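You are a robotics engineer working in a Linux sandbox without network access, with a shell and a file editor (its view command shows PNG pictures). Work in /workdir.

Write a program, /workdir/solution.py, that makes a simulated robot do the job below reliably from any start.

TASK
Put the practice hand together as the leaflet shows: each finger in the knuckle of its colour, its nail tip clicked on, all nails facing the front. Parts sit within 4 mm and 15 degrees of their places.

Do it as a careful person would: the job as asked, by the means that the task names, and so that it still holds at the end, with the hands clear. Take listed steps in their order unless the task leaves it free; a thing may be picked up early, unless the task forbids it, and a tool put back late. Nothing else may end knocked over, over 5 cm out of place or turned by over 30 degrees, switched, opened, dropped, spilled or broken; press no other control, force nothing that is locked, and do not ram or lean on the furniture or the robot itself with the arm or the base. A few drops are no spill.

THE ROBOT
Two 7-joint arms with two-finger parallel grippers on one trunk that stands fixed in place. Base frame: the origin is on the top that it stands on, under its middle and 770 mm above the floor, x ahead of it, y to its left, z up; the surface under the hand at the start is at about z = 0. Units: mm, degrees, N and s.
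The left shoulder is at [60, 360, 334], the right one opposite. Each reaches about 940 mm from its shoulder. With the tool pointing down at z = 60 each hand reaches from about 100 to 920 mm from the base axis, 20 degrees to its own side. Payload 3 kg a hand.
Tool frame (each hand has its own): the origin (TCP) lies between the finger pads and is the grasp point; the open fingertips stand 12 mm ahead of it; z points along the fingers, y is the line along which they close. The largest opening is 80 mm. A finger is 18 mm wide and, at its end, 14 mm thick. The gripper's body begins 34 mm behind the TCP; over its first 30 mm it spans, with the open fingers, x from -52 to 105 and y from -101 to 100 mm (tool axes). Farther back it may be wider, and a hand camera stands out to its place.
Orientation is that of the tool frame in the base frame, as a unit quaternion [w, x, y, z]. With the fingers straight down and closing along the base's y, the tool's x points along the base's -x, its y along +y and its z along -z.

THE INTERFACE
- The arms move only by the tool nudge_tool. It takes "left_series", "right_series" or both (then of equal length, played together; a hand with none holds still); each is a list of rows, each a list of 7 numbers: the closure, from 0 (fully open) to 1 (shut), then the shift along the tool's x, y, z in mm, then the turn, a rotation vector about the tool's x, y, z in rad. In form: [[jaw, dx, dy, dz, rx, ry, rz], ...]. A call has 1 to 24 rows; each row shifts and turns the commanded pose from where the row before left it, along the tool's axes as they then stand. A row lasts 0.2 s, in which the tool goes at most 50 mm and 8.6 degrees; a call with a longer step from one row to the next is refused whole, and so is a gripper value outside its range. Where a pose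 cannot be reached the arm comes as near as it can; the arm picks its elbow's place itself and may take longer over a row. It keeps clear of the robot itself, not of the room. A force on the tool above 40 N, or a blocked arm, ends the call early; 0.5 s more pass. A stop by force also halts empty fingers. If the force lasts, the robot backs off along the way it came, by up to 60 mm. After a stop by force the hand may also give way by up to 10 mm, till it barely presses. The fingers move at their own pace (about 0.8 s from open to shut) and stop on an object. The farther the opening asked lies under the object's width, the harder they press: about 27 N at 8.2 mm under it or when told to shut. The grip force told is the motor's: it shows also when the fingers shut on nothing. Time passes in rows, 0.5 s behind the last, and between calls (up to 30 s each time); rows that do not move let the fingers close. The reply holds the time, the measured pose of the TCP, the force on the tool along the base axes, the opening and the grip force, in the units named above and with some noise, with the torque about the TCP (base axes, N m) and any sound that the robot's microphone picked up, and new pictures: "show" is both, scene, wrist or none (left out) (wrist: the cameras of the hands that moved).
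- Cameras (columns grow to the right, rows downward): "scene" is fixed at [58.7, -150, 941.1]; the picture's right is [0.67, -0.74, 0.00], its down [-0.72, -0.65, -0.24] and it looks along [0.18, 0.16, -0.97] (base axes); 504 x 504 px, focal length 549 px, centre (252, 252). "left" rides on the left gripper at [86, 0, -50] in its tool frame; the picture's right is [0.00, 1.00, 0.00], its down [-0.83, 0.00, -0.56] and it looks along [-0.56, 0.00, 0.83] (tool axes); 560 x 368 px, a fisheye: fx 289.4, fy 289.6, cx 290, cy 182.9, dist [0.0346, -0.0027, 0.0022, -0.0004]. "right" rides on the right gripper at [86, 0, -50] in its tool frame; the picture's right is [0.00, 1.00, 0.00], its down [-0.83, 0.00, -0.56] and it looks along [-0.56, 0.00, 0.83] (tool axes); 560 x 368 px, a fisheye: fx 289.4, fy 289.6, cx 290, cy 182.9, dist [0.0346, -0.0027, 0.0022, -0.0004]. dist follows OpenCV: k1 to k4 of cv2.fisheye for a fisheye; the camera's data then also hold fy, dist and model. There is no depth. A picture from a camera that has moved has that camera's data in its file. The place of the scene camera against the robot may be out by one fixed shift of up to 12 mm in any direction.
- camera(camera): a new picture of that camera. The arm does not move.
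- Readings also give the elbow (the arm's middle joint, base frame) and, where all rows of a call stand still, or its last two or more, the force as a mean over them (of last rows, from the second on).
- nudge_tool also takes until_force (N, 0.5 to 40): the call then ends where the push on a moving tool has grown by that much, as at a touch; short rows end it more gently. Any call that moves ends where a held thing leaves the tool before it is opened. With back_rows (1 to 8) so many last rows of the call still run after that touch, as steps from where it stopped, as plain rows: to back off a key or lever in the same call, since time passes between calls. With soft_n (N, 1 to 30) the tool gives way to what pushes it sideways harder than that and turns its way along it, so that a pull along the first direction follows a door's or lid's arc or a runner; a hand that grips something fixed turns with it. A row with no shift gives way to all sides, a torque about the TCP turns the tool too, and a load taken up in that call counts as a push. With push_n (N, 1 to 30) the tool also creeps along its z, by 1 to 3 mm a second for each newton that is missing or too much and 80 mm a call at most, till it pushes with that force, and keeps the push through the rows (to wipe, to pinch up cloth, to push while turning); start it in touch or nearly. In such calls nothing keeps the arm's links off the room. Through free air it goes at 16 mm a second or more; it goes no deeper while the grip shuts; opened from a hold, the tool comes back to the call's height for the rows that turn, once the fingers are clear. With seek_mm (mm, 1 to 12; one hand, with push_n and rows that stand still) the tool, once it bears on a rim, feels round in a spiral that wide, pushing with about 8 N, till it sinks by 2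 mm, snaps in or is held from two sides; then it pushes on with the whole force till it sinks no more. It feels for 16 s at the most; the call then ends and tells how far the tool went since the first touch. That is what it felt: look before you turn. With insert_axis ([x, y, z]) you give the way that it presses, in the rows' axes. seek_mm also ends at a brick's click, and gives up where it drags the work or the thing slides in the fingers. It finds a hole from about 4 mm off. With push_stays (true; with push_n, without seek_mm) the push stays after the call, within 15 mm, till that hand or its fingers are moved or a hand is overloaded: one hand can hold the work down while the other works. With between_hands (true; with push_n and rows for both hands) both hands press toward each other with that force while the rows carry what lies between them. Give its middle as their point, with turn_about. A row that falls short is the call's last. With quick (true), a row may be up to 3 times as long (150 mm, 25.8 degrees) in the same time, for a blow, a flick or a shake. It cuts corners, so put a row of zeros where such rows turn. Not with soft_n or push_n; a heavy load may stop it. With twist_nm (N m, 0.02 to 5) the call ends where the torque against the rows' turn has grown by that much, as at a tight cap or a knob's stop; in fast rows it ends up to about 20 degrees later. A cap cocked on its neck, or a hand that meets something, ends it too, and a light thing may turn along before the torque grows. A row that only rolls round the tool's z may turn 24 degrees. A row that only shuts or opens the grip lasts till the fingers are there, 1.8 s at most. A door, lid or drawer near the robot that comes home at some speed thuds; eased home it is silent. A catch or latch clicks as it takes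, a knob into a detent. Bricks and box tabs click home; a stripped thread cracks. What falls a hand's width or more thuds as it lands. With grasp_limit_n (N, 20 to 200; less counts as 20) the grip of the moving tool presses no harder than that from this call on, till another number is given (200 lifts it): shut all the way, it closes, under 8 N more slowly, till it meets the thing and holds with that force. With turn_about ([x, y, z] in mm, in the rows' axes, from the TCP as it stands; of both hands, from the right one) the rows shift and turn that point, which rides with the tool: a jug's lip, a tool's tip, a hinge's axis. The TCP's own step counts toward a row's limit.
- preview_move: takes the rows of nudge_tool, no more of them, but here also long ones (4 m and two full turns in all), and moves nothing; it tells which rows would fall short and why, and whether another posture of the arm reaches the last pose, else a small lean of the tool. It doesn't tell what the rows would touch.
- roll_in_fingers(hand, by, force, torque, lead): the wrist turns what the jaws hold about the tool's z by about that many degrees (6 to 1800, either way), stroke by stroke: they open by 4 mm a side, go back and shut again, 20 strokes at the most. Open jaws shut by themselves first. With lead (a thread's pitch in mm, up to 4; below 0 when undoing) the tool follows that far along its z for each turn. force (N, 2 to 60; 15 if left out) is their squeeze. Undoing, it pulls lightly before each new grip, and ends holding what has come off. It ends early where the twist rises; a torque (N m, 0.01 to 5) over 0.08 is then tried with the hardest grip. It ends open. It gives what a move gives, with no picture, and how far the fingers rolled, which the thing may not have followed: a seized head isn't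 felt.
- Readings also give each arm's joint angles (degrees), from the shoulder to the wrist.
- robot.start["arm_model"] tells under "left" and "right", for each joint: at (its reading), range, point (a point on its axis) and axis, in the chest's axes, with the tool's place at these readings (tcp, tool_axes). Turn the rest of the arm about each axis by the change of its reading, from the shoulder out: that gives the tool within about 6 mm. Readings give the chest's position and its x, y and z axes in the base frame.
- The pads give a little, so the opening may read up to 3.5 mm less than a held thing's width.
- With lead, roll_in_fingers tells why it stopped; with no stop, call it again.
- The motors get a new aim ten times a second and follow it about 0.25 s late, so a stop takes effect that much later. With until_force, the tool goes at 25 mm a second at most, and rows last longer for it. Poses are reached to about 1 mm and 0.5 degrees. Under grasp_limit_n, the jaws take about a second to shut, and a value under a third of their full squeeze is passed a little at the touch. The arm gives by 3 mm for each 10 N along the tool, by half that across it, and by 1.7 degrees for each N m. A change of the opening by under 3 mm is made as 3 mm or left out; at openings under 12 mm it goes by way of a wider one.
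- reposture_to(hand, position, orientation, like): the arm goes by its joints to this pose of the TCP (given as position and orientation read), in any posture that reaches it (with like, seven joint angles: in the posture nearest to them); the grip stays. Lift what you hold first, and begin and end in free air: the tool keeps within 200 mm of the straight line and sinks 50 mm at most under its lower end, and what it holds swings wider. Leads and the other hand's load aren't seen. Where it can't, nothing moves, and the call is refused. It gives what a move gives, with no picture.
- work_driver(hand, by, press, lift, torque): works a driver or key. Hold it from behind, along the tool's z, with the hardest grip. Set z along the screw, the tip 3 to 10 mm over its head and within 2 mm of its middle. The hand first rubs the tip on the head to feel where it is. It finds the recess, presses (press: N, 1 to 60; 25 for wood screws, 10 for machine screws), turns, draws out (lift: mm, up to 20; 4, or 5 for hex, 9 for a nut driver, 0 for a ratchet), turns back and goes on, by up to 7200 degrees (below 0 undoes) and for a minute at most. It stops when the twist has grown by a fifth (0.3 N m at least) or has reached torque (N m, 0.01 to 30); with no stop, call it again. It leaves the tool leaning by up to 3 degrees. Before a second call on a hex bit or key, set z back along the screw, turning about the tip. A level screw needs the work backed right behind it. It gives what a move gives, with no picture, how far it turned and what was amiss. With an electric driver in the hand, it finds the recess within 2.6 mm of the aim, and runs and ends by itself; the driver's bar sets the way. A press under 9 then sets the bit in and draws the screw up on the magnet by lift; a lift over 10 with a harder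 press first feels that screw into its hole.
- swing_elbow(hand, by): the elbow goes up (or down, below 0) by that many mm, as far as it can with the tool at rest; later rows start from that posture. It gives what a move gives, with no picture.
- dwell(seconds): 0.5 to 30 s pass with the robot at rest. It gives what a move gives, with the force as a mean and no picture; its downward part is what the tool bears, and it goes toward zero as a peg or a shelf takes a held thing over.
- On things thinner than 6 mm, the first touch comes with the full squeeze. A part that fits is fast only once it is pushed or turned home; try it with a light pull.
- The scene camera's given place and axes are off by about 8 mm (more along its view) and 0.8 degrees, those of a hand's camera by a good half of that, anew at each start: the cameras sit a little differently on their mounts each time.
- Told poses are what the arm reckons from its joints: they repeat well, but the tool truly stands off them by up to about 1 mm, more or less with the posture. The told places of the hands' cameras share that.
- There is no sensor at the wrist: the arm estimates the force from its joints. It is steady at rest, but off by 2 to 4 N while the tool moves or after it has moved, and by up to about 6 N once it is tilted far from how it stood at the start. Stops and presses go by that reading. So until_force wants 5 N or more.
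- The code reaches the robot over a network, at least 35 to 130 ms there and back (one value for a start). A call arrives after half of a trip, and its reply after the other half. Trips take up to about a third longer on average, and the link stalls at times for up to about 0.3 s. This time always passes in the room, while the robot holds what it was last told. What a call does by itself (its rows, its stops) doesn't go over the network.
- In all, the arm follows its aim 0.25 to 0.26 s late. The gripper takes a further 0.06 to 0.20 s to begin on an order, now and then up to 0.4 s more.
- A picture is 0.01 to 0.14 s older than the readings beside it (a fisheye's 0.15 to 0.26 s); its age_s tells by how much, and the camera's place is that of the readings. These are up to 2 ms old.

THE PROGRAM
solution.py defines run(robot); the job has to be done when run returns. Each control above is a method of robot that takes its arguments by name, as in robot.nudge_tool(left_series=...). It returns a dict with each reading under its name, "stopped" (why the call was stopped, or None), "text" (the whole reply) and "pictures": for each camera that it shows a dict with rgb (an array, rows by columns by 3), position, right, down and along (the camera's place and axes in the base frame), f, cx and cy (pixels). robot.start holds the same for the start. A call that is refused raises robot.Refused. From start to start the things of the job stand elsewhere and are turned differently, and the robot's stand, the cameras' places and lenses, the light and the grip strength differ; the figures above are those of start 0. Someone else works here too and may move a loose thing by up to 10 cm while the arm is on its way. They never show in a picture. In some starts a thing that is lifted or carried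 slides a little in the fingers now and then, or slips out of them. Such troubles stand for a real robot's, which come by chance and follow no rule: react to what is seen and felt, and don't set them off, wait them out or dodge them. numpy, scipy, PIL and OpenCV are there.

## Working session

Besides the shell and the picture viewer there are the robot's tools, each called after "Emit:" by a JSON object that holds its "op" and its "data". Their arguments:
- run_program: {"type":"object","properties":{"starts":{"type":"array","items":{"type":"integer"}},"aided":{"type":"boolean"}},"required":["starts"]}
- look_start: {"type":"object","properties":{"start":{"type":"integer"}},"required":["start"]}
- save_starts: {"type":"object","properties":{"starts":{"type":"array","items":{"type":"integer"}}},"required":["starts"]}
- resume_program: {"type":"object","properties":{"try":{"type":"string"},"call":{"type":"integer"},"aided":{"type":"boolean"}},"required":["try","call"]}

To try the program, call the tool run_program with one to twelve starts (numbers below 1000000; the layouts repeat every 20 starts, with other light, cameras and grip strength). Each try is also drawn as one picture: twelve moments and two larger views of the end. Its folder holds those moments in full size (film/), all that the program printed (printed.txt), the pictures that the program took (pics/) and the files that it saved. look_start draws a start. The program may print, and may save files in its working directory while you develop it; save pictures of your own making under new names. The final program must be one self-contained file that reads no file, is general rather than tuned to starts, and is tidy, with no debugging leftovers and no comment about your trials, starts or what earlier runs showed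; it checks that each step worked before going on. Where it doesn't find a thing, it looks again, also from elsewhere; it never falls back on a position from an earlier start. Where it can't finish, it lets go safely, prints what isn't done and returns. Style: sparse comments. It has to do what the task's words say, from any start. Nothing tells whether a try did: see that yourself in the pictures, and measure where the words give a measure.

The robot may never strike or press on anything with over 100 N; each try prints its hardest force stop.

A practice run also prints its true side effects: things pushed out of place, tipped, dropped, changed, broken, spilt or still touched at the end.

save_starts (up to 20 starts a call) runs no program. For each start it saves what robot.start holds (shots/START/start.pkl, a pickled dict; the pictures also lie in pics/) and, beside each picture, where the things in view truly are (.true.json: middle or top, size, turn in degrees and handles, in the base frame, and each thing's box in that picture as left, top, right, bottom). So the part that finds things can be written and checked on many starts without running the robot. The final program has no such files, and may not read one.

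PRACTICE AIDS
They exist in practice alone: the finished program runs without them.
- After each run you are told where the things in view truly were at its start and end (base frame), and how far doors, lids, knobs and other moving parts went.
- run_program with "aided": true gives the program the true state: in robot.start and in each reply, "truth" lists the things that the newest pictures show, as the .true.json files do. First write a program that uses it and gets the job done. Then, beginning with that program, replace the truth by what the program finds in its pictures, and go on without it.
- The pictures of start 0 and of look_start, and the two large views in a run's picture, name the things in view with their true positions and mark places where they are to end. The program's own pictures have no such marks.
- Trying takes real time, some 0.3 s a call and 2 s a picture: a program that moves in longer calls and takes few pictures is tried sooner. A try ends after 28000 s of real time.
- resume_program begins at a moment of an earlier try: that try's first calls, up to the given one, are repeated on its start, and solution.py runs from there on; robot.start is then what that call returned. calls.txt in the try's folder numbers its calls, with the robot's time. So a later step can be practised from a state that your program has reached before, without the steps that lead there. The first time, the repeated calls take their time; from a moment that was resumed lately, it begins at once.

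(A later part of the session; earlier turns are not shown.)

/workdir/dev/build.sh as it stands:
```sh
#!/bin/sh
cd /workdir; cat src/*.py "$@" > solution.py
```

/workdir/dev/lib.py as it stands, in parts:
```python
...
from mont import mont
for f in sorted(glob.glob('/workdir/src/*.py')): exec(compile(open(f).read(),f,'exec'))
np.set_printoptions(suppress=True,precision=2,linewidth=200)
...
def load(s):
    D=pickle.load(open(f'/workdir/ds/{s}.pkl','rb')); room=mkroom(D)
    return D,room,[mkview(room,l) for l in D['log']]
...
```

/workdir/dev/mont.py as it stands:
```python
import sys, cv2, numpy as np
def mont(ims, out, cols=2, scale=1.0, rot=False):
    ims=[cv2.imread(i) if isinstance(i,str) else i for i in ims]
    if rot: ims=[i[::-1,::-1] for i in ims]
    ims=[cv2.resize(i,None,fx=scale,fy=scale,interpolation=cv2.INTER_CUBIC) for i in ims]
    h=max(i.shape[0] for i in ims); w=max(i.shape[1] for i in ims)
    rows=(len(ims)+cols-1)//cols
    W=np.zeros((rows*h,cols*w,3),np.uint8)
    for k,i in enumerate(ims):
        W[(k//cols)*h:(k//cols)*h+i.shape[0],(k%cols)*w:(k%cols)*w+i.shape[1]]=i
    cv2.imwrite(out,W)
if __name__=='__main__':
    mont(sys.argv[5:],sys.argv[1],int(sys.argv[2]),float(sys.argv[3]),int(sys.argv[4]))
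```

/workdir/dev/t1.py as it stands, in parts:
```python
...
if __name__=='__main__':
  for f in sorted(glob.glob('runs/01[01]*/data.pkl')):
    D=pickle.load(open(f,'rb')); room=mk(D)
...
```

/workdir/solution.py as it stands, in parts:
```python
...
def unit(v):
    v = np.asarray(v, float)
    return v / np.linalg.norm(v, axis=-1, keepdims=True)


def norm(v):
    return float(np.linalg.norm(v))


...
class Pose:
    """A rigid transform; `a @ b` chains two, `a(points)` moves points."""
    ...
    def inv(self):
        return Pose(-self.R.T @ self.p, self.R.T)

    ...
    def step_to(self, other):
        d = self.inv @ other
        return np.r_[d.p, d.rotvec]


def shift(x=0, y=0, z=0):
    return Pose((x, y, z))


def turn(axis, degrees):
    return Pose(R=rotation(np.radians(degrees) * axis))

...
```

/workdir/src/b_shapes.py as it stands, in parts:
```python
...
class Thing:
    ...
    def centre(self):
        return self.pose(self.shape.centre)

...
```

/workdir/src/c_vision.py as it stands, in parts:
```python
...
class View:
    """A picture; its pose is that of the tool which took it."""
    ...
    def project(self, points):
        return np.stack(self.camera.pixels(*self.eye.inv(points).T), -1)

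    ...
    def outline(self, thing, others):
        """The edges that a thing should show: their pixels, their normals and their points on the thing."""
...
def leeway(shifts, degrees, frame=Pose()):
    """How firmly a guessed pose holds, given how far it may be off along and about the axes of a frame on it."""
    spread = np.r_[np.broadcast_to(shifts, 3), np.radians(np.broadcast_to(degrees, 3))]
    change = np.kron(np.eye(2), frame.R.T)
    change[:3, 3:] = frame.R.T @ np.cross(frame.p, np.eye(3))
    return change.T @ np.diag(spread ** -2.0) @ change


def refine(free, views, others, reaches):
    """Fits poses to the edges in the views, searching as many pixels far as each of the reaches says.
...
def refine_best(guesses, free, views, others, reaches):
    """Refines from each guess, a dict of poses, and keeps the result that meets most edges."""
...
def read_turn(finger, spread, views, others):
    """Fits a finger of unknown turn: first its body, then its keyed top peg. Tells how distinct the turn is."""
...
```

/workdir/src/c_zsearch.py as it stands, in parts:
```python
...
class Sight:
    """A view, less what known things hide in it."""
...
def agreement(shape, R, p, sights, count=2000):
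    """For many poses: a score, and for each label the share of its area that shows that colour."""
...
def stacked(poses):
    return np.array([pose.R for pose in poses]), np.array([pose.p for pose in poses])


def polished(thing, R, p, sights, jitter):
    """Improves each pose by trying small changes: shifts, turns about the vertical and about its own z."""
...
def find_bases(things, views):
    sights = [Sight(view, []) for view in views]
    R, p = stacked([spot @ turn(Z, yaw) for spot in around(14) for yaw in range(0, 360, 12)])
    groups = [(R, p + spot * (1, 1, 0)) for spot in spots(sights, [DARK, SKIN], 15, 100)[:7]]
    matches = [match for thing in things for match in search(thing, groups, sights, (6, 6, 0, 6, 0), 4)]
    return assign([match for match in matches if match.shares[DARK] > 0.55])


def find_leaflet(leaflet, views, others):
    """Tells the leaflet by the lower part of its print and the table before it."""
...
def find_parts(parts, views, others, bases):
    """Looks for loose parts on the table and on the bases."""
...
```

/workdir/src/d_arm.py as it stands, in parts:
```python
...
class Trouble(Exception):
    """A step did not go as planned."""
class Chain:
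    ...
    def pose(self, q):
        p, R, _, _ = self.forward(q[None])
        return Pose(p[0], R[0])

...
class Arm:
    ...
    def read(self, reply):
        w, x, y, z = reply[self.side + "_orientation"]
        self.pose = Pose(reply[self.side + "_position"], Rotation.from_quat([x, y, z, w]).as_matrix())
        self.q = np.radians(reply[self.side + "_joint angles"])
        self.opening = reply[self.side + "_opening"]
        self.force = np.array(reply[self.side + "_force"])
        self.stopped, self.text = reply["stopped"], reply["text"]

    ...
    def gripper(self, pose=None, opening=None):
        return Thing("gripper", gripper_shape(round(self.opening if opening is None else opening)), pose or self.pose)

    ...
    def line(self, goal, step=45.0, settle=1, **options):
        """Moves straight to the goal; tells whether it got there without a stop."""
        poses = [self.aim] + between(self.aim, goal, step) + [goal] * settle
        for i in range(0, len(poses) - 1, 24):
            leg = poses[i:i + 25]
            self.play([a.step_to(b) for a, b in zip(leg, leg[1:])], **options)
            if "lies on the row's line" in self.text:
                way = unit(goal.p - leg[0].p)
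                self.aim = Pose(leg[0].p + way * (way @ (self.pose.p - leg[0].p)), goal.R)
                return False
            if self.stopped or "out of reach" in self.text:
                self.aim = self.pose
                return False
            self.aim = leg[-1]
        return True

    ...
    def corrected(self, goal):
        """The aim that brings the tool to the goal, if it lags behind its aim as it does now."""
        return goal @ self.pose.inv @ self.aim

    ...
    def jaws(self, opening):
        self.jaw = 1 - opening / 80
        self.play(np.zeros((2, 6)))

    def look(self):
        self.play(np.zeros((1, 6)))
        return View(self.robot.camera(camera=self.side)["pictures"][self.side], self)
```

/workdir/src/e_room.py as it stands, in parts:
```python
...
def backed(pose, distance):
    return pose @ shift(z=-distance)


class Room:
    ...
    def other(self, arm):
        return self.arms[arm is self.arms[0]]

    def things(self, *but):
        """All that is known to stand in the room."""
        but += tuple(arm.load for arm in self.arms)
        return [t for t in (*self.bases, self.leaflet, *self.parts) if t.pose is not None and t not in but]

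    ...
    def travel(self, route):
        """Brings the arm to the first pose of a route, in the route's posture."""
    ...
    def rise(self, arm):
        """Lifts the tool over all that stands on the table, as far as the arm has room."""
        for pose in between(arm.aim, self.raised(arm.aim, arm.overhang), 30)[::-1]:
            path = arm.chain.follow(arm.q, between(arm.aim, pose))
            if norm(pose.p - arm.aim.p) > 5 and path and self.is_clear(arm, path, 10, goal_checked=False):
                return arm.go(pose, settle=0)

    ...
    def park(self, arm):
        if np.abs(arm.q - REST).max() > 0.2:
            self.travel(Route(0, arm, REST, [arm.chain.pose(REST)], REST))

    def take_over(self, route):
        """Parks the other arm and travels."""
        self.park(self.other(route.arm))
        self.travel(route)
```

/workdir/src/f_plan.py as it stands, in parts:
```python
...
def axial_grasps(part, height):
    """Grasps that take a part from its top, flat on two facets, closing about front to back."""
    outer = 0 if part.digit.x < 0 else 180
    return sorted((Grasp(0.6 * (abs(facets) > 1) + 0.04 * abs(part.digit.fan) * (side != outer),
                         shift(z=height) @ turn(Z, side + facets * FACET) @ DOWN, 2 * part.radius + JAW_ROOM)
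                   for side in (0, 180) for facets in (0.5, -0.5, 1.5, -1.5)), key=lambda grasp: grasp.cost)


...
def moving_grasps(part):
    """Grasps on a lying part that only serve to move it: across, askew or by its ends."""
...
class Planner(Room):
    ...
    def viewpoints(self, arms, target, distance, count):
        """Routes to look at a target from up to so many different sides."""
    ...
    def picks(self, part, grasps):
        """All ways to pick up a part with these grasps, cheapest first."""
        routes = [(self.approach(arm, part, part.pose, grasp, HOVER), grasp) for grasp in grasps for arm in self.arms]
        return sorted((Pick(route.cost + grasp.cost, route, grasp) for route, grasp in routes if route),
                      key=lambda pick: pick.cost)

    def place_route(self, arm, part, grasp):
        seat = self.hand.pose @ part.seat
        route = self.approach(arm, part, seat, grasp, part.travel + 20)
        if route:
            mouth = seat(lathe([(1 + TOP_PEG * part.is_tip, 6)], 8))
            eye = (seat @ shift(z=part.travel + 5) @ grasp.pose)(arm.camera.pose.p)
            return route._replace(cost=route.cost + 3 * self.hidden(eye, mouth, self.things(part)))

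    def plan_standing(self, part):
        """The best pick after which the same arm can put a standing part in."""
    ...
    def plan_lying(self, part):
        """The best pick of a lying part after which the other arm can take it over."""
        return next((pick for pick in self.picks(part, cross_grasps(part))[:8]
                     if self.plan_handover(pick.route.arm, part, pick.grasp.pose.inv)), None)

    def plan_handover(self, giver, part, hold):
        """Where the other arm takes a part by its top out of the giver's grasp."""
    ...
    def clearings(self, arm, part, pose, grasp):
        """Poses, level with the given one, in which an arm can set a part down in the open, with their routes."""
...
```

```bash
cd /workdir && cut -c1-220 runs/008_start0/printed.txt | head -70
```

```text
1.3 left go [578.2  67.2 413.2] err [-0.1  0.7  0.1] [0. 0. 0.] [25.6, 5.9, 4.0, 99.1, -0.4, 75.0, 29.7] [-1.3, -0.9, 1.1] 
2.7 right go [ 429.5 -312.4  431.9] err [-0.7  0.1  0.1] [0. 0. 0.] [2.8, -34.2, 3.6, 136.7, 2.1, 77.5, 5.4] [0.6, -0.3, 0.1] 
5.1 left jump [300. 520. 520.] err [-0.7 -0.1  0. ] [ 0.25 -0.05  0.09] [-32.9, -47.0, -0.6, 131.8, -0.1, 95.2, -3.5] 
7.6 right jump [341.2 217.8 319. ] err [-0.5  0.7  0.2] [0.16 0.33 0.1 ] [62.5, 17.2, 1.9, 97.4, -0.9, 65.6, -26.0] 
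grip 32 31.7 0.1 [1.5, -0.4, 0.9] 
11.3 right go [341.2 217.8  99. ] err [-0.2  0.3 -0.4] [-0.08  0.08  0.1 ] [62.4, 34.4, 1.8, 105.9, -1.5, 39.9, -25.7] [0.5, 0.0, -0.4] 
12.4 right go [341.2 217.8  69. ] err [ 0.1  0.1 -0.1] [-0.08  0.08  0.1 ] [62.3, 37.7, 1.9, 105.3, -1.8, 37.1, -25.5] [1.4, -0.7, 0.3] 
grip 0 16.3 26.9 [1.5, -0.6, 0.3] 
15.2 right go [341.2 217.8  99. ] err [ 0.1 -0.1 -0.6] [-0.08  0.24  0.1 ] [62.0, 34.4, 2.2, 105.9, -1.8, 39.9, -25.5] [1.5, -0.5, -1.5] 
16.7 right go [341.2 217.8 249. ] err [-0.1 -0.1  0. ] [-0.08  0.24  0.1 ] [60.5, 20.9, 3.9, 102.7, -1.6, 56.7, -25.6] [1.7, -0.8, -2.0] 
18.7 right go [255.4  -5.1 236.4] err [-0.2 -0.1 -0.5] [-0.06 -0.1   0.06] [60.2, -18.7, 0.4, 155.9, 4.9, 37.4, -20.6] [0.7, -1.3, -1.9] 
19.9 right go [255.5  -0.6 193.6] err [ 0.4 -0.2  0.1] [-0.06 -0.1  -0.03] [60.5, -11.9, 0.6, 157.2, 6.0, 29.4, -21.4] [1.0, -0.7, -1.2] 
23.2 right go [255.6   1.6 172.8] err [ 0.1 -0.7  4.1] [-0.06 -0.1  -0.03] [60.6, -8.9, 0.8, 157.4, 6.6, 26.2, -21.8] [0.5, -0.5, 0.0] stopped in row 13 (right hand): the force on the tool changed by as much as was asked
TEST touch finger [0.2 0.1 0.2] [0.5, -0.5, 0.0] stopped in row 13 (right hand): the force on the tool changed by as much as was asked; the commanded pose now lies on the row's line, as far along as the tool got
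24.4 right go [255.7   1.  175.9] err [ 0.1 -0.   1. ] [-0.06 -0.1  -0.03] [60.6, -8.9, 0.8, 157.4, 6.6, 26.2, -21.8] [0.2, -1.0, 2.3] 
PUSH 0 [0.1 0.2 0.2] [0.2, -1.0, 2.3] 
25.5 right go [255.7   1.1 174.9] err [ 0.1 -0.   1.9] [ 0.03 -0.02 -0.03] [60.6, -8.8, 0.8, 157.3, 6.6, 26.3, -21.8] [-0.3, -1.7, 4.9] 
PUSH 1 [0.1 0.3 0.1] [-0.3, -1.7, 4.9] 
26.7 right go [255.7   1.2 173.9] err [0.2 0.1 2.9] [-0.06 -0.1  -0.03] [60.6, -8.8, 0.8, 157.3, 6.6, 26.3, -21.8] [-0.6, -2.0, 7.1] 
PUSH 2 [-0.2  0.3  0.1] [-0.6, -2.0, 7.1] 
27.8 right go [255.7   1.3 172.9] err [0.2 0.3 3.8] [-0.06 -0.1  -0.03] [60.6, -8.7, 0.8, 157.2, 6.6, 26.2, -21.8] [-0.7, -2.4, 8.9] 
PUSH 3 [-0.5  0.3 -0.1] [-0.7, -2.4, 8.9] 
28.9 right go [255.7   1.4 171.9] err [0.3 0.3 4.8] [-0.06 -0.1  -0.03] [60.6, -8.7, 0.8, 157.2, 6.7, 26.2, -21.9] [-1.4, -4.0, 11.7] 
PUSH 4 [-0.6  0.4 -0.1] [-1.4, -4.0, 11.7] 
30.1 right go [255.7   1.5 170.9] err [0.4 0.4 5.8] [ 0.01 -0.18 -0.03] [60.6, -8.7, 0.8, 157.2, 6.7, 26.1, -22.0] [-1.9, -4.8, 14.1] 
PUSH 5 [-0.9  0.6 -0.1] [-1.9, -4.8, 14.1] 
31.2 right go [255.7   1.6 169.9] err [0.3 0.3 6.7] [ 0.08 -0.27 -0.04] [60.6, -8.7, 0.8, 157.3, 6.7, 25.9, -21.9] [-0.5, -3.9, 16.0] 
PUSH 6 [-0.9  0.5 -0.2] [-0.5, -3.9, 16.0] 
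32.4 right go [255.7   1.7 168.9] err [0.4 0.5 7.7] [ 0.07 -0.43 -0.04] [60.6, -8.7, 0.8, 157.3, 6.7, 25.8, -21.9] [-0.9, -4.5, 18.4] 
PUSH 7 [-1.4  0.6 -0.2] [-0.9, -4.5, 18.4] 
33.5 right go [255.7   1.8 167.9] err [0.4 0.5 8.7] [ 0.07 -0.43 -0.04] [60.6, -8.7, 0.8, 157.3, 6.8, 25.7, -21.9] [-1.2, -5.1, 20.8] 
PUSH 8 [-1.5  0.6 -0.2] [-1.2, -5.1, 20.8] 
34.5 right go [256.1   1.3 185.5] err [-0.4 -0.3 -9. ] [-0.05  0.25  0.01] [60.5, -8.8, 0.9, 157.4, 6.6, 26.1, -21.8] [1.0, 1.1, -1.7] 
grip 32 32.1 0.2 [0.9, 0.2, -2.2] 
37.0 right go [255.5  -3.  216.5] err [-0.2  0.7  0.7] [-0.22 -0.08 -0.02] [59.8, -15.7, 1.1, 156.4, 5.9, 34.1, -21.3] [1.1, -0.8, -1.0] 
38.6 right go [305.5  -3.  336.5] err [0.1 0.3 0.2] [-0.22 -0.08 -0.02] [56.1, -22.6, -1.7, 142.8, 3.6, 54.9, -24.9] [-0.9, -1.5, -0.6] 
41.9 right jump [ 300. -520.  520.] err [ 0.3 -0.1  0. ] [0.   0.   0.02] [-32.9, -46.9, -0.4, 131.7, -0.3, 95.2, -3.3] 
45.2 left jump [380.   0. 400.] err [-0.2  0.2 -0.3] [-0.03 -0.41 -0.15] [46.2, -13.8, 2.1, 123.7, 0.2, 70.2, 106.1] 
no ik [ 318.5 -200.4  284.5]
grip 30 29.8 0.1 [1.8, 1.4, 0.4] 
49.7 left go [ 318.5 -200.4   74.5] err [0.4 0.7 0.6] [-0.21  0.15 -0.15] [71.6, 33.8, -6.5, 111.8, 6.6, 35.0, 118.6] [0.4, 0.8, -0.2] 
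51.1 left go [ 318.5 -200.4   34.5] err [0.5 0.1 0.2] [-0.21  0.15 -0.15] [79.6, 39.9, -14.2, 110.0, 17.5, 32.3, 111.5] [0.2, 1.6, 0.7] 
grip 0 16.5 27.1 [0.2, 1.4, 1.2] 
53.8 left go [ 318.5 -200.4   64.5] err [0.7 0.8 0.5] [-0.21  0.15 -0.15] [83.6, 36.7, -18.6, 111.1, 19.5, 35.4, 110.2] [1.1, 0.6, -0.9] 
56.0 left go [ 318.5 -200.4  314.5] err [0.  0.4 0.3] [-0.21  0.15 -0.15] [87.1, 13.8, -23.9, 104.5, 6.4, 63.1, 118.8] [0.9, -0.5, 0.1] 
58.1 left go [255.4  -7.6 260.3] err [ 0.1 -0.3  0.6] [0.22 0.12 0.12] [163.8, 54.2, -107.6, 140.9, 48.5, 74.7, 101.9] [1.1, -0.9, -0.2] 
59.3 left go [255.5  -2.5 211.5] err [0.9 0.6 0.9] [0.22 0.12 0.12] [159.8, 61.4, -100.4, 143.5, 58.6, 74.7, 96.5] [0.9, -0.6, 0.2] 
61.2 left go [255.5  -0.9 196.6] err [ 0.6 -0.8 10.7] [0.22 0.12 0.12] [159.6, 61.3, -99.6, 143.7, 59.1, 74.1, 96.4] [-0.1, -1.9, 2.9] stopped in row 7 (left hand): the force on the tool changed by as much as was asked; 
TEST touch tip [-0.3  0.7  6.7] [-0.1, -1.9, 2.9] stopped in row 7 (left hand): the force on the tool changed by as much as was asked; the commanded pose now lies on the row's line, as far along as the tool got
TEST tip 12.2 [-3.5  1.5  1.1] [ 0.2 -0.2 -0.1] [-0.4, -0.6, -0.4] 16.5 the left tool went since the first touch: [0.9, 3.9, -4.8] | heard: snap | stopped in row 3 (left hand): it sank and bears again, or is held from tw
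74.5 left go [257.    2.2 201.1] err [ 0.2 -0.1  0.6] [-0.07  0.09  0.  ] [159.6, 61.0, -99.0, 144.4, 59.6, 73.1, 96.0] [0.1, -0.6, 0.6] 
PUSH 0 [-3.5  1.7  0.7] [0.1, -0.6, 0.6] 
75.7 left go [257.    2.3 200.1] err [ 0.7 -0.   1.6] [-0.07  0.09  0.  ] [159.5, 60.9, -99.0, 144.5, 59.6, 73.1, 95.8] [-0.2, -1.2, 3.0] 
PUSH 1 [-3.7  2.1  0.7] [-0.2, -1.2, 3.0] 
76.8 left go [257.    2.4 199.1] err [ 0.2 -0.2  2.4] [ 0.09  0.07 -0.  ] [159.6, 61.0, -99.0, 144.5, 59.7, 73.0, 95.9] [0.6, -1.4, 5.3] 
PUSH 2 [-3.5  1.7  0.5] [0.6, -1.4, 5.3] 
78.0 left go [257.    2.5 198.1] err [ 0.3 -0.8  3.2] [ 0.11  0.23 -0.  ] [159.5, 61.0, -98.9, 144.5, 59.8, 73.0, 95.9] [0.7, -1.4, 7.9] 
PUSH 3 [-3.   1.8  0.4] [0.7, -1.4, 7.9] 
79.1 left go [257.    2.6 197.1] err [ 0.5 -0.9  4. ] [ 0.11  0.23 -0.  ] [159.5, 60.9, -98.9, 144.5, 59.8, 72.9, 95.8] [0.5, -1.8, 10.1] 
PUSH 4 [-2.9  2.   0.2] [0.5, -1.8, 10.1] 
80.2 left go [257.    2.7 196.1] err [ 0.7 -1.2  4.7] [ 0.11  0.23 -0.  ] [159.5, 60.9, -98.8, 144.5, 59.9, 72.8, 95.8] [0.2, -1.9, 11.9] 
PUSH 5 [-2.7  2.2 -0.1] [0.2, -1.9, 11.9] 
81.4 left go [257.    2.8 195.1] err [ 0.8 -1.2  5.7] [ 0.11  0.23 -0.  ] [159.5, 60.9, -98.8, 144.5, 59.9, 72.8, 95.8] [0.3, -2.0, 11.8] 
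PUSH 6 [-2.8  2.3 -0.1] [0.3, -2.0, 11.8] 
82.5 left go [257.    2.9 194.1] err [ 0.6 -1.   6.6] [ 0.2   0.3  -0.01] [159.5, 60.9, -98.8, 144.6, 60.0, 72.8, 95.8] [0.4, -2.0, 15.1] 
PUSH 7 [-3.1  2.1 -0.2] [0.4, -2.0, 15.1] 
83.7 left go [257.1   3.  193.1] err [ 1.1 -1.6  7.4] [ 0.18  0.14 -0.01] [159.4, 60.9, -98.7, 144.4, 59.9, 72.7, 95.8] [0.2, -1.3, 17.8] 
PUSH 8 [-2.6  2.8 -0.4] [0.2, -1.3, 17.8] 
84.8 left go [257.1   3.1 192.2] err [ 1.5 -1.7  7.8] [ 0.18  0.14 -0.01] [159.4, 60.9, -98.7, 144.5, 60.0, 72.6, 95.8] [0.4, -1.9, 19.8] 
PUSH 9 [-2.6  3.2 -0.9] [0.4, -1.9, 19.8] 
```

```bash
cd /workdir && cat > src/g_survey.py <<'EOF'


# Finding out where everything is.

OVERVIEWS = [[(320, 0), (290, 230), (290, -230)], [(400, 130), (400, -130), (240, 0)], [(330, 330), (330, -330)]]
SWEEPS = [[(280, 0), (280, 230), (280, -230)], [(390, y) for y in range(-360, 361, 180)],
          [(190, y) for y in range(-360, 361, 180)]]
SLIDING = leeway((8, 8, 0.3), (0.1, 0.1, 5))
STEADY = leeway((1.5, 1.5, 1), (0.2, 0.2, 0.7), shift(z=110))
WOBBLING = leeway((0.4, 0.4, 0.4), (2, 2, 3), shift(z=-ROOT_PEG / 2))


def resting(part):
    if part.standing:
        return leeway((3, 3, 1), (0.7, 0.7, 15))
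    up = unit(part.pose.R[2] * (1, 1, 0))
    return leeway((3, 1, 3), (1.5, 8, 20), Pose(part.length / 2 * Z, np.c_[np.cross(up, Z), up, Z]))


def is_there(thing, views, others):
    """Tells whether the views show a thing's colours where it should be."""
    shares = agreement(thing.shape, *stacked([thing.pose]), [Sight(view, others) for view in views])[1][0]
    dbg('shares', thing.name, shares[SKIN], shares[thing.digit.colour] if isinstance(thing, Part) else shares[DARK])
    return shares[SKIN] > 0.5 if isinstance(thing, Part) else shares[DARK] > 0.5


class Surveyor(Planner):
    def tour(self, routes):
        views = []
        for route in sorted(routes, key=lambda route: route.arm.side):
            try:
                self.take_over(route)
                views.append(route.arm.look())
            except Trouble as trouble:
                print(trouble)
        return views

    def close_views(self, point, views):
        """The views that show a point from near by, nearest first."""
        def shows(view):
            pixel = view.project(point)
            return (np.abs(pixel - view.camera.size / 2) < view.camera.size / 2 - 35).all()

        near = [view for view in views if norm(view.eye.p - point) < 270 and shows(view)]
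        return sorted(near, key=lambda view: norm(view.eye.p - point))

    def follow_hand(self):
        for part in self.parts:
            if part.seated:
                part.pose = self.hand.pose @ part.seat

    def survey(self):
        """Finds all things anew, and looks from more places as long as some are missing."""
        for thing in self.things():
            thing.pose = None
        views = []
        for spots_to_see in OVERVIEWS:
            views += self.tour([route for x, y in spots_to_see
                                for route in self.viewpoints(self.arms, np.array([x, y, 0]), 410, 2)])
            if self.locate_bases(views):
                break
        else:
            raise Trouble("the hand, the block and the board are not all to be seen")
        routes = [route for plate, height in ((self.block, 45), (self.board, 25))
                  for route in self.viewpoints(self.arms, plate.pose((0, 0, height)), 200, 2)]
        routes += [route for arm in self.arms for route in self.viewpoints([arm], self.hand.pose((0, 0, 120)), 200, 2)]
        close = self.tour(routes)
        views += close
        free = {**dict.fromkeys(self.bases, SLIDING), **{arm.camera: leeway(4, 0.6) for arm in self.arms}}
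        others = self.things(*self.bases)
        refine(free, views, others, (6, 4))
        met = refine({**free, **dict.fromkeys(views, leeway(0.3, 0.06))}, views, others, (3, 2, 2))
        dbg('calibrated', met, [arm.camera.told.step_to(arm.camera.pose) * (1, 1, 1, 57, 57, 57) for arm in self.arms])
        self.follow_hand()
        self.check_seats(close)
        self.locate_parts(views)
        dbg('survey', self, views)

    def locate_bases(self, views):
        poses = find_bases(self.bases, views)
        dbg('bases', list(poses))
        if len(poses) < len(self.bases):
            return False
        hand, block, board = self.bases
        for base in self.bases:
            base.pose = poses[base.name]
        cameras = {arm.camera: leeway(4, 0.6) for arm in self.arms}
        refine_best([{}, {block: board.pose, board: block.pose}], {block: SLIDING, board: SLIDING, **cameras},
                    views, [], (12, 8, 4, 2))
        either_way = polished(hand, *stacked([hand.pose, hand.pose @ turn(Z, 180)]),
                              [Sight(view, []) for view in views], (4, 4, 0, 4, 0))
        refine_best([{hand: match.thing.pose} for match in either_way], {hand: SLIDING}, views, [], (6, 4, 2))
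        met = refine({**dict.fromkeys(self.bases, SLIDING), **cameras}, views, [], (3, 2))
        dbg('bases met', met)
        self.follow_hand()
        self.leaflet.pose = find_leaflet(self.leaflet, views, self.things(self.leaflet)).get(self.leaflet.name)
        return True

    def check_seats(self, views):
        for part in self.parts:
            if part.seated and not is_there(part, views, self.things(part)):
                print(f"the {part.name} has left its place")
                part.seated, part.pose = False, None

    def locate_parts(self, views):
        held = [arm.load for arm in self.arms]
        loose = [part for part in self.parts if not part.seated and part not in held]
        sweeps, visited = iter(SWEEPS), []
        while loose:
            poses = find_parts(loose, views, self.things(*loose), self.bases)
            for part in loose:
                part.pose = poses.get(part.name)
            targets = [part.centre for part in loose if part.pose and len(self.close_views(part.centre, views)) < 2
                       and all(norm(part.centre - other) > 30 for other in visited)]
            visited += targets
            routes = [route for target in targets for route in self.viewpoints(self.arms, target, 190, 2)]
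            if not targets and len(poses) < len(loose):
                targets = next(sweeps, [])
                routes = [route for x, y in targets for route in self.viewpoints(self.arms, np.array([x, y, 0]), 260, 2)]
            dbg('parts', len(poses), len(loose), len(targets))
            if not targets:
                break
            views += self.tour(routes)
        for part in loose:
            if part.pose:
                self.fit_part(part, resting(part), self.close_views(part.centre, views)[:3])

    def fit_part(self, part, spread, views):
        """Fits a part that is roughly known; tells the share of its edges that were met."""
        others = self.things(part)
        if part.is_tip:
            return refine({part: spread}, views, others, (6, 4, 3, 2))
        before = part.pose
        distinct = read_turn(part, spread, views, others)
        dbg('turn', part.name, distinct, (before.inv @ part.pose).angle)
        return refine({part: leeway((1, 1, 0.5), (0.5, 0.5, 8))}, views, others, (2, 1.5))
EOF
cat > src/h_job.py <<'EOF'


# The job.

TOUCH, CLICK = 6, 15
PECKS = [(0, 0), (0, 0), (0.7, 0), (-0.7, 0), (0, 0.7), (0, -0.7), (1.4, 0), (-1.4, 0)]


def spun_like(pose, model):
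    """The pose, spun about its own z to be as near to the model as it can."""
    R = pose.R.T @ model.R
    return pose @ turn(Z, np.degrees(np.arctan2(R[1, 0] - R[0, 1], R[0, 0] + R[1, 1])))


def jaw_frame(hold):
    """A frame on a held part: at the TCP's height, with y across the jaws and z along the part."""
    across = unit(hold.R[1] * (1, 1, 0))
    return Pose(hold.inv.p * Z, np.c_[np.cross(across, Z), across, Z])


def settled(hold):
    """How a part comes to lie when the jaws shut on it: midway between them, and flat on a facet."""
    frame = jaw_frame(hold)
    spin = np.degrees(np.arctan2(frame.R[1, 0], frame.R[0, 0]))
    facet = Pose(frame.p) @ turn(Z, FACET * (np.floor(spin / FACET) + 0.5))
    along = unit(hold.R[:, 2] * (1, 0, 1))
    return Pose(hold(frame.p) * (1, 0, 1), np.c_[np.cross(Y, along), Y, along]) @ facet.inv


class Job(Surveyor):
    def work(self):
        for arm in self.arms:
            arm.line(Pose(arm.aim.p + (-40, 0, max(0, 380 - arm.aim.p[2])), arm.aim.R))
        known, troubles = False, 0
        for _ in range(80):
            try:
                if not known:
                    self.survey()
                    known = True
                if not self.step():
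                    break
            except Trouble as trouble:
                print(trouble)
                dbg('trouble', self)
                known, troubles = False, troubles + 1
                self.daring = 0.5 * troubles
                self.retreat()
                if troubles == 10:
                    break
        self.finish()

    def step(self):
        """Does the next thing to do; tells whether there was one."""
        for arm in self.arms:
            if arm.load:
                self.insert(arm) if arm.hold.R[2, 2] < -0.9 else self.hand_over(arm)
                return True
        due = [f for f in self.fingers if not f.seated] or [t for t in self.tips if not t.seated]
        if not due:
            return self.inspect()
        due = sorted((part for part in due if part.pose), key=lambda part: part.is_tip and not part.standing)
        for part in due:
            pick = self.plan_standing(part) if part.standing else self.plan_lying(part)
            if pick:
                self.fetch(part, pick)
                return True
        for part in due:
            if self.relocate(part):
                return True
        raise Trouble("no part that is due can be found and reached")

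    def fetch(self, part, pick, snug=True):
        arm, (high, hover, _) = pick.route.arm, pick.route.poses
        dbg('fetch', part.name, arm.side, pick.cost, part.standing)
        self.take_over(pick.route)
        arm.jaws(pick.grasp.opening)
        planned, views = part.pose, [arm.look()]
        if not is_there(part, views, self.things(part)):
            raise Trouble(f"the {part.name} is not where it was")
        arm.go(hover, until_force=15)
        views.append(arm.look())
        met = self.fit_part(part, resting(part), views)
        dbg('fit', part, views, met, planned.step_to(part.pose) * (1, 1, 1, 57, 57, 57))
        if met < 0.3:
            raise Trouble(f"the {part.name} is not as it was")
        tool = (part.pose if part.standing else spun_like(part.pose, planned)) @ pick.grasp.pose
        change = (planned @ pick.grasp.pose).inv @ tool
        if norm(change.p) < 4 and change.angle < 20:
            self.grip(arm, part, tool, snug)
            arm.load = part
            arm.go(backed(tool, HOVER), 8, settle=0)
        arm.go(high)
        if arm.load and snug:
            self.fit_load(arm, arm.look())
        return bool(arm.load)

    def grip(self, arm, part, tool, snug=True):
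        arm.go(backed(tool, HOVER - 4))
        arm.go(arm.corrected(backed(tool, 22)))
        arm.go(arm.corrected(tool), 3, until_force=TOUCH + 2)
        arm.hold = arm.pose.inv @ part.pose
        dbg('at', arm.pose.step_to(tool) * (1, 1, 1, 57, 57, 57), arm.force)
        arm.jaws(0)
        dbg('grip', arm.opening - 2 * part.radius, arm.pose.step_to(tool)[:3], arm.force)
        if arm.opening < 2 * part.radius - 4 or snug and arm.opening > 2 * part.radius + 2:
            raise Trouble(f"the {part.name} is not well between the jaws")
        if snug:
            arm.hold = settled(arm.hold)

    def fit_load(self, arm, view):
        """Finds how the part lies in the jaws; it may have slid."""
        part, frame, others = arm.load, jaw_frame(arm.hold), self.things()
        part.pose = before = view.pose @ arm.hold
        met = refine({part: leeway((0.5, 0.4, 1), (0.5, 2, 2), frame)}, [view], others, (5, 3, 2))
        dbg('load', part, [view], met, (before @ frame).step_to(part.pose @ frame) * (1, 1, 1, 57, 57, 57))
        arm.hold = view.pose.inv @ part.pose

    def hand_over(self, giver):
        part, taker = giver.load, self.other(giver)
        plan = self.plan_handover(giver, part, giver.hold)
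        if not plan:
            return self.set_down(giver)
        dbg('handover', part.name, plan.cost, plan.giving.poses[-1].p, plan.taking.poses[-1].p)
        self.take_over(plan.giving)
        giver.go(plan.giving.poses[-1])
        self.travel(plan.taking)
        taker.jaws(plan.grasp.opening)
        views = [taker.look()]
        taker.go(plan.taking.poses[1])
        views.append(taker.look())
        part.pose = giver.pose @ giver.hold
        for view in views:
            view.carried.append(giver.gripper())
        met = self.fit_part(part, leeway(2, (1.5, 1.5, 15)), views)
        dbg('fit', part, views, met, (giver.pose @ giver.hold).step_to(part.pose) * (1, 1, 1, 57, 57, 57))
        if met < 0.3:
            raise Trouble(f"the {part.name} is not seen in the {giver.side} hand")
        giver.hold = settled(giver.pose.inv @ spun_like(giver.pose @ giver.hold, part.pose))
        part.pose = Pose(part.pose.p, giver.pose.R @ giver.hold.R)
        tool = part.pose @ plan.grasp.pose
        if (plan.taking.poses[-1].inv @ tool).angle > 10:
            return taker.go(plan.taking.poses[0])
        self.grip(taker, part, tool)
        giver.load, taker.load = None, part
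        giver.jaws(2 * part.radius + JAW_ROOM)
        giver.go(plan.giving.poses[0])
        self.fit_load(taker, taker.look())

    def insert(self, arm):
        part = arm.load
        grasp = Grasp(0, arm.hold.inv, 2 * part.radius + JAW_ROOM)
        route = self.place_route(arm, part, grasp)
        if not route:
            return self.set_down(arm)
        self.take_over(route)
        views = []
        self.aim_at_seat(arm, views)
        arm.go(route.poses[1])
        for height in (8, 4):
            seat = self.aim_at_seat(arm, views)
            arm.go(arm.corrected(seat @ shift(z=part.travel + height) @ arm.hold.inv), 6)
        for peck in PECKS:
            seat = self.aim_at_seat(arm, views)
            if self.push_in(arm, seat @ arm.hold.inv @ shift(*peck)):
                break
            views = []
        else:
            raise Trouble(f"the {part.name} does not go in")
        arm.jaws(grasp.opening)
        arm.load, part.seated = None, True
        self.follow_hand()
        arm.go(backed(arm.aim, HOVER), 12)
        view = arm.look()
        met = refine({part: leeway((3, 3, 3), (2, 2, 6))}, [view], self.things(part), (8, 5, 3, 2))
        dbg('seated', part, [view], met, (self.hand.pose @ part.seat).step_to(part.pose) * (1, 1, 1, 57, 57, 57))
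        self.follow_hand()
        self.rise(arm)

    def aim_at_seat(self, arm, views):
        """Takes one more look at the held part and at what receives it; tells where the part has to go."""
        part = arm.load
        views.append(arm.look())
        self.fit_load(arm, views[-1])
        before = self.hand.pose
        met = refine({self.hand: STEADY}, views[-3:], self.things(self.hand), (5, 3, 2))
        dbg('hand', self.hand, views[-1:], met, (before @ part.seat).step_to(self.hand.pose @ part.seat) * (1, 1, 1, 57, 57, 57))
        if met < 0.3:
            raise Trouble("the hand is not where it was")
        self.follow_hand()
        if not part.is_tip:
            return self.hand.pose @ part.seat
        finger = self.fingers[self.tips.index(part)]
        met = refine({finger: WOBBLING}, views[-3:], self.things(finger), (8, 5, 3, 2))
        dbg('finger', finger, views[-1:], met, (self.hand.pose @ part.seat).step_to(finger.pose @ shift(z=finger.length)) * (1, 1, 1, 57, 57, 57))
        return finger.pose @ shift(z=finger.length)

    def push_in(self, arm, tool):
        """Lowers the held part to its seat; if it stands on the rim, lifts it off again."""
        part = arm.load
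        arm.go(arm.corrected(backed(tool, part.travel + 1.5)), 1.5)
        dbg('mouth', arm.pose.step_to(tool) * (1, 1, 1, 57, 57, 57), arm.force)
        aim = arm.corrected(tool)
        arm.line(backed(aim, -4), 1.2, until_force=TOUCH)
        heard = "snap" in arm.text
        short = arm.pose.step_to(tool)[2]
        dbg('down', arm.pose.step_to(tool) * (1, 1, 1, 57, 57, 57), arm.force, heard, arm.stopped)
        if short > part.travel - 2.5:
            arm.go(backed(aim, part.travel + 4))
            return False
        if part.is_tip and not heard or short > 1.5:
            arm.line(backed(aim, -9), 1.2, until_force=CLICK)
            heard = "snap" in arm.text
            short = arm.pose.step_to(tool)[2]
            dbg('push', arm.pose.step_to(tool) * (1, 1, 1, 57, 57, 57), arm.force, heard, arm.stopped)
        if not (heard if part.is_tip else short < 2):
            arm.go(backed(aim, part.travel + 4), 4)
            return False
        arm.go(backed(aim, short), 4)
        return True

    def relocate(self, part):
        """Moves a part that cannot be taken as it lies into the open."""
        grasps = axial_grasps(part, part.deep_hold) if part.standing else moving_grasps(part)
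        for pick in self.picks(part, grasps)[:4]:
            if next(self.clearings(pick.route.arm, part, part.pose, pick.grasp), None):
                if self.fetch(part, pick, snug=False):
                    self.set_down(pick.route.arm)
                return True
        return False

    def set_down(self, arm):
        raise NotImplementedError

    def inspect(self):
        """Checks all seats once more; tells whether work is left."""
        self.check_seats(self.tour(self.viewpoints(self.arms, self.hand.pose((0, 0, 160)), 220, 2)))
        if not all(part.seated for part in self.parts):
            raise Trouble("the hand is not complete")
        return False

    def retreat(self):
        for arm in self.arms:
            if arm.load and arm.opening < arm.load.radius:
                print(f"the {arm.load.name} slipped out")
                arm.load = None
            if not arm.load:
                arm.jaws(max(32, min(80, arm.opening + JAW_ROOM * (arm.jaw == 1))))
            if np.abs(arm.q - REST).max() > 0.2:
                arm.line(backed(arm.aim, HOVER), 12)

    def finish(self):
        for arm in self.arms:
            try:
                self.park(arm)
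            except Trouble as trouble:
                print(trouble)
        left = [part.name for part in self.parts if not part.seated]
        print("not in place: " + ", ".join(left) if left else "the practice hand is complete")


def run(robot):
    Job(robot).work()
EOF
cat > dev/dbg.py <<'EOF'


import pickle, time, traceback
np.set_printoptions(suppress=True, precision=2, linewidth=220)
_LOG = open('log.txt', 'w'); _SHOTS = []; _T0 = time.time(); _STATE = {'calls': 0, 'clock': 0, 'truth': {}, 'job': None}


def _overlay(v, things, centre, half=60, zoom=3):
    c = np.round(v.project(centre)).astype(int)
    M = np.array([[zoom, 0, -zoom * (c[0] - half)], [0, zoom, -zoom * (c[1] - half)]], float)
    im = cv2.warpAffine(np.ascontiguousarray(v.rgb[..., ::-1]), M, (2 * half * zoom,) * 2, flags=cv2.INTER_CUBIC)
    for t in things:
        o = v.outline(t, [x for x in _STATE['job'].things() if x.name != t.name])
        for u in o.pixels if o else []:
            x, y = np.round(M @ np.r_[u, 1]).astype(int)
            if 0 <= x < im.shape[1] and 0 <= y < im.shape[0]: im[y, x] = (255, 255, 0)
    return im[::-1, ::-1].copy()


def _pv(v): return dict(rgb=v.rgb, cells=v.cells, pose=(v.pose.p, v.pose.R), side=[a.side for a in _STATE['job'].arms if a.camera is v.camera][0],
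                        carried=[(t.name, t.pose.p, t.pose.R, getattr(t, 'opening', None)) for t in v.carried], opening=v.opening)


def _world():
    j = _STATE['job']
    return dict(things={t.name: (t.pose.p, t.pose.R) for t in (*j.bases, j.leaflet, *j.parts) if t.pose is not None},
                seated=[p.name for p in j.parts if p.seated],
                arms=[dict(cam=(a.camera.pose.p, a.camera.pose.R), q=a.q, pose=(a.pose.p, a.pose.R), opening=a.opening, load=a.load and a.load.name,
                           hold=a.hold and (a.hold.p, a.hold.R)) for a in j.arms])


def dbg(tag, *args):
    out = []
    thing = next((a for a in args if isinstance(a, Thing)), None)
    views = next((a for a in args if isinstance(a, list) and a and isinstance(a[0], View)), None)
    for a in args:
        if isinstance(a, Thing): out.append(a.name)
        elif isinstance(a, (float, np.floating)): out.append('%.2f' % a)
        elif a is views or isinstance(a, Room): pass
        else: out.append(str(a)[:200])
    n = ''
    if views or tag == 'trouble':
        n = '#%d' % len(_SHOTS)
        _SHOTS.append(dict(tag=tag, name=thing and thing.name, views=[_pv(v) for v in views or []], world=_world()))
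        if thing:
            c = thing.pose((0, 0, 125)) if thing is _STATE['job'].hand else thing.centre
            cv2.imwrite('s%03d_%s.jpg' % (len(_SHOTS) - 1, tag), _overlay(views[-1], [thing], c, 90 if thing is _STATE['job'].hand else 75, 2 if thing is _STATE['job'].hand else 3))
    if tag == 'trouble':
        out.append(traceback.format_exc().replace('\n', '|')[-420:])
        if _STATE.get('strict'): raise SystemError('strict stop')
    if tag == 'survey':
        j = _STATE['job']
        out += ['\n     %s %s z%.2f yaw%.0f' % (t.name, t.centre.round(1), t.pose.R[2, 2], np.degrees(np.arctan2(t.pose.R[1, 0], t.pose.R[0, 0]))) for t in j.things()]
    print('c%d t%.0f r%.0f %s%s' % (_STATE['calls'], _STATE['clock'], time.time() - _T0, tag, n), *out, file=_LOG, flush=True)


class _Spy:
    def __init__(s, robot):
        s._r = robot; s.start = robot.start; s.Refused = robot.Refused

    def __getattr__(s, k):
        f = getattr(s._r, k)

        def call(**kw):
            o = f(**kw); _STATE['calls'] += 1; _STATE['clock'] = o.get('clock', _STATE['clock'])
            if o.get('stopped') and 'as much as was asked' not in o['stopped'] or 'heard' in o['text'] or 'out of reach' in o['text']:
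                dbg('  !' + k, o['stopped'], [l for l in o['text'].split('\n') if 'heard' in l or 'reach' in l])
            return o
        return call


_view_init = View.__init__
def _vi(self, picture, arm):
    _view_init(self, picture, arm); self.opening = arm.opening
View.__init__ = _vi


def run(robot):
    job = _STATE['job'] = Job(_Spy(robot))
    try:
        SETUP(job)
        job.work()
    except Exception:
        print(traceback.format_exc()[-900:])
    finally:
        dbg('end')
        pickle.dump(dict(shots=_SHOTS, world=_world(), start={k: v for k, v in robot.start.items() if k != 'truth'}), open('data.pkl', 'wb'))


def SETUP(job):
    _STATE['strict'] = True
EOF
sed -i 's/^for f in sorted(glob/def dbg(*a): pass\nfor f in sorted(glob/' dev/lib.py
sh dev/build.sh dev/dbg.py && python -c "import ast;ast.parse(open('/workdir/solution.py').read())" && wc -l solution.py
```

```text
1718 solution.py
```

Emit:
{"op": "run_program", "data": {"starts": [0]}}

```text
start 0: the program ran to its end; ended at 378 s after 281 calls; force stops 0; side effects: wj thumb is still touched; picture: runs/013_start0/film.png
truly, at the start (base frame, mm): practice hand middle [256.0, 20.0, 66.0], turned -91.0 degrees; practice thumb middle [354.0, 272.0, 29.0], turned -91.0 degrees; practice index finger middle [329.0, 164.0, 40.0], turned -123.0 degrees; practice middle finger middle [284.0, 260.0, 45.0], turned -95.0 degrees; practice ring finger middle [341.0, 218.0, 42.0], turned -78.0 degrees; practice little finger middle [272.0, 205.0, 34.0], turned -113.0 degrees; red nail tip middle [249.0, -212.0, 31.0], turned -118.0 degrees; yellow nail tip middle [287.0, -240.0, 20.0], turned 167.0 degrees; green nail tip middle [245.0, -278.0, 21.0], turned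 -127.0 degrees; blue nail tip middle [318.0, -201.0, 31.0], turned -111.0 degrees; purple nail tip middle [293.0, -308.0, 31.0], turned -89.0 degrees; practice hand leaflet middle [597.0, -126.0, 133.0], turned -103.0 degrees; nail tip board middle [277.0, -248.0, 9.0], turned -103.0 degrees; finger block middle [312.0, 225.0, 10.0], turned -103.0 degrees
truly, at the end (base frame, mm): practice hand middle [256.0, 20.0, 66.0], turned -91.0 degrees; practice thumb middle [255.0, 96.0, 113.0], turned -73.0 degrees; practice index finger middle [257.0, 58.0, 147.0], turned -91.0 degrees; practice middle finger middle [256.0, 31.0, 156.0], turned -92.0 degrees; practice ring finger middle [255.0, 4.0, 150.0], turned -90.0 degrees; practice little finger middle [255.0, -22.0, 133.0], turned -88.0 degrees; red nail tip middle [249.0, -212.0, 31.0], turned -118.0 degrees; yellow nail tip middle [287.0, -240.0, 20.0], turned 167.0 degrees; green nail tip middle [245.0, -278.0, 21.0], turned -127.0 degrees; blue nail tip middle [318.0, -201.0, 31.0], turned -111.0 degrees; purple nail tip middle [293.0, -308.0, 31.0], turned -89.0 degrees; finger block middle [312.0, 225.0, 10.0], turned -103.0 degrees; nail tip board middle [277.0, -248.0, 9.0], turned -103.0 degrees; practice hand leaflet middle [597.0, -126.0, 133.0], turned -103.0 degrees
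the thumb finger does not go in
Traceback (most recent call last):
  File "solution.py", line 1405, in work
    if not self.step():
           ~~~~~~~~~^^
  File "solution.py", line 1421, in step
    self.insert(arm) if arm.hold.R[2, 2] < -0.9 else self.hand_over(arm)
    ~~~~~~~~~~~^^^^^
  File "solution.py", line 1533, in insert
    raise Trouble(f"the {part.name} does not go in")
<run_path>.Trouble: the thumb finger does not go in

During handling of the above exception, another exception occurred:

Traceback (most recent call last):
  File "solution.py", line 1709, in run
    job.work()
    ~~~~~~~~^^
  File "solution.py", line 1409, in work
    dbg('trouble', self)
    ~~~^^^^^^^^^^^^^^^^^
  File "solution.py", line 1677, in dbg
    if _STATE.get('strict'): raise SystemError('strict stop')
                             ^^^^^^^^^^^^^^^^^^^^^^^^^^^^^^^^
SystemError: strict stop
```

```bash
cd /workdir && ls runs/013_start0 | head -8; cut -c1-190 runs/013_start0/log.txt | sed -n '1,62p'
```

```text
calls.txt
data.pkl
film
film.png
log.txt
pics
printed.txt
s001_fit.jpg
c28 t43 r29 bases ['finger block', 'nail tip board', 'practice hand']
c28 t43 r31 bases met 0.73
c62 t103 r66 calibrated 0.89 [array([ 3.65,  3.73,  5.6 ,  0.15, -0.52,  0.57]), array([-0.17,  3.47,  4.01,  0.3 , -0.01,  0.  ])]
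c62 t103 r76 parts 10 10 0
c62 t103 r76 turn middle finger 0.28 92.62
c62 t103 r76 turn ring finger 0.30 90.42
c62 t103 r77 turn index finger 0.10 142.28
c62 t103 r77 turn little finger 0.26 135.82
c62 t103 r77 turn thumb finger 0.13 138.95
c62 t103 r77 survey#0 
     practice hand [255.9  20.5  66.3] z1.00 yaw-91 
     finger block [311.8 224.8  10.1] z1.00 yaw77 
     nail tip board [ 276.8 -247.8    5.4] z1.00 yaw-103 
     leaflet [ 599.4 -126.1  132.5] z1.00 yaw-102 
     middle finger [283.9 259.8  45.8] z1.00 yaw-97 
     ring finger [341.  218.1  43.1] z1.00 yaw-79 
     index finger [328.4 164.5  40.9] z1.00 yaw-125 
     little finger [271.5 205.2  35.3] z1.00 yaw-110 
     thumb finger [353.4 271.8  29.6] z1.00 yaw-100 
     middle nail tip [ 245.7 -277.9   21.5] z-0.01 yaw-123 
     ring nail tip [ 318.6 -200.8   31.1] z1.00 yaw-111 
     index nail tip [ 287.  -240.2   21.3] z0.00 yaw173 
     little nail tip [ 293.4 -308.2   30.3] z1.00 yaw-89 
     thumb nail tip [ 249.  -212.1   31.1] z1.00 yaw-118
c62 t103 r78 fetch middle finger right 0.00 True
c67 t123 r86 shares middle finger 0.83 0.50
c70 t129 r89 turn middle finger 0.38 2.30
c70 t129 r89 fit#1 middle finger 0.74 [ 0.58  0.33  0.29 -0.06  0.54 -1.21]
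c73 t134 r91 at [ 0.16 -0.15 -1.14  0.19  0.11  0.06] [ 0.4  0.5 -1.6]
c74 t135 r92 grip -1.10 [ 0.39 -0.54  0.16] [ 0.4  0.8 -0.4]
c78 t139 r95 load#2 middle finger 0.69 [-0.28  0.16 -1.1  -0.69 -0.09  0.78]
c81 t142 r99 load#3 middle finger 0.69 [-0.06 -0.04 -0.05 -0.19 -0.07  0.51]
c81 t142 r99 hand#4 practice hand 0.92 [ 0.47  0.01 -0.3  -0.    0.03 -0.18]
c84 t144 r101 load#5 middle finger 0.73 [-0.03  0.    0.04  0.01 -0.12  0.43]
c84 t144 r101 hand#6 practice hand 0.91 [-0.12  0.12 -0.16 -0.01  0.06 -0.02]
c87 t146 r103 load#7 middle finger 0.71 [-0.03  0.02  0.03 -0.04 -0.16  0.37]
c87 t146 r104 hand#8 practice hand 0.92 [-0.04  0.01 -0.07 -0.01  0.08  0.04]
c90 t148 r105 load#9 middle finger 0.68 [-0.05 -0.    0.    0.01 -0.01  0.28]
c90 t148 r106 hand#10 practice hand 0.93 [-0.05  0.03 -0.08 -0.01  0.06 -0.03]
c91 t150 r107 mouth [ 0.05 -0.5  15.25  0.25 -0.06  0.05] [-0.5  0.7 -1. ]
c92 t154 r109 down [ 0.01  0.29  0.76 -0.17  0.16 -0.02] [ 2.  -0.2 -0.7] False stopped in row 17 (right hand): the force on the tool changed by as much as was asked; the commanded pose now 
c97 t158 r112 seated#11 middle finger 0.72 [-0.03  0.29  0.76 -0.04  0.18  0.21]
c98 t159 r114 fetch ring finger right 0.04 True
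c102 t163 r116 shares ring finger 0.85 0.06
c105 t172 r120 turn ring finger 0.14 2.12
c105 t172 r120 fit#12 ring finger 0.77 [ 0.71 -0.1   0.04  0.13  0.52  0.4 ]
c108 t177 r122 at [-0.31  0.25 -0.41 -0.11  0.12 -0.02] [-0.2 -0.1 -0.8]
c109 t178 r122 grip -1.10 [-0.31  0.35 -0.31] [ 0.   0.  -0.6]
c113 t182 r126 load#13 ring finger 0.68 [-0.04  0.07  0.25 -0.05 -0.09  0.31]
c116 t185 r129 load#14 ring finger 0.66 [-0.08  0.03 -0.   -0.03 -0.32  0.08]
c116 t185 r129 hand#15 practice hand 0.88 [-0.06  0.07 -0.46 -0.01  0.01  0.08]
c119 t187 r131 load#16 ring finger 0.61 [-0.03  0.02 -0.01 -0.08  0.32 -0.26]
c119 t187 r131 hand#17 practice hand 0.90 [-0.12  0.03  0.   -0.01 -0.    0.  ]
c122 t189 r134 load#18 ring finger 0.59 [-0.    0.02  0.08 -0.07  0.18 -0.15]
c122 t189 r134 hand#19 practice hand 0.84 [ 0.   -0.1   0.29 -0.01 -0.01  0.04]
c125 t191 r137 load#20 ring finger 0.56 [ 0.01  0.03  0.03 -0.03  0.05 -0.16]
c125 t191 r137 hand#21 practice hand 0.82 [-0.04 -0.14  0.07 -0.02 -0.    0.04]
c126 t193 r138 mouth [-0.5   0.03 15.51  0.07  0.15 -0.02] [ 0.6 -0.8 -1. ]
c127 t194 r139 down [-0.42  0.84 13.81  0.07  0.15 -0.02] [ 0.2  0.  -0.3] False stopped in row 6 (right hand): the force on the tool changed by as much as was asked; the commanded pose now 
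c130 t196 r141 load#22 ring finger 0.61 [-0.02  0.01  0.07 -0.    0.07 -0.02]
c130 t196 r141 hand#23 practice hand 0.77 [ 0.17 -0.02  0.14  0.    0.   -0.03]
c131 t197 r142 mouth [ 0.2  -0.13 15.06 -0.28 -0.2   0.01] [ 0.7 -1.9 -2.8]
```

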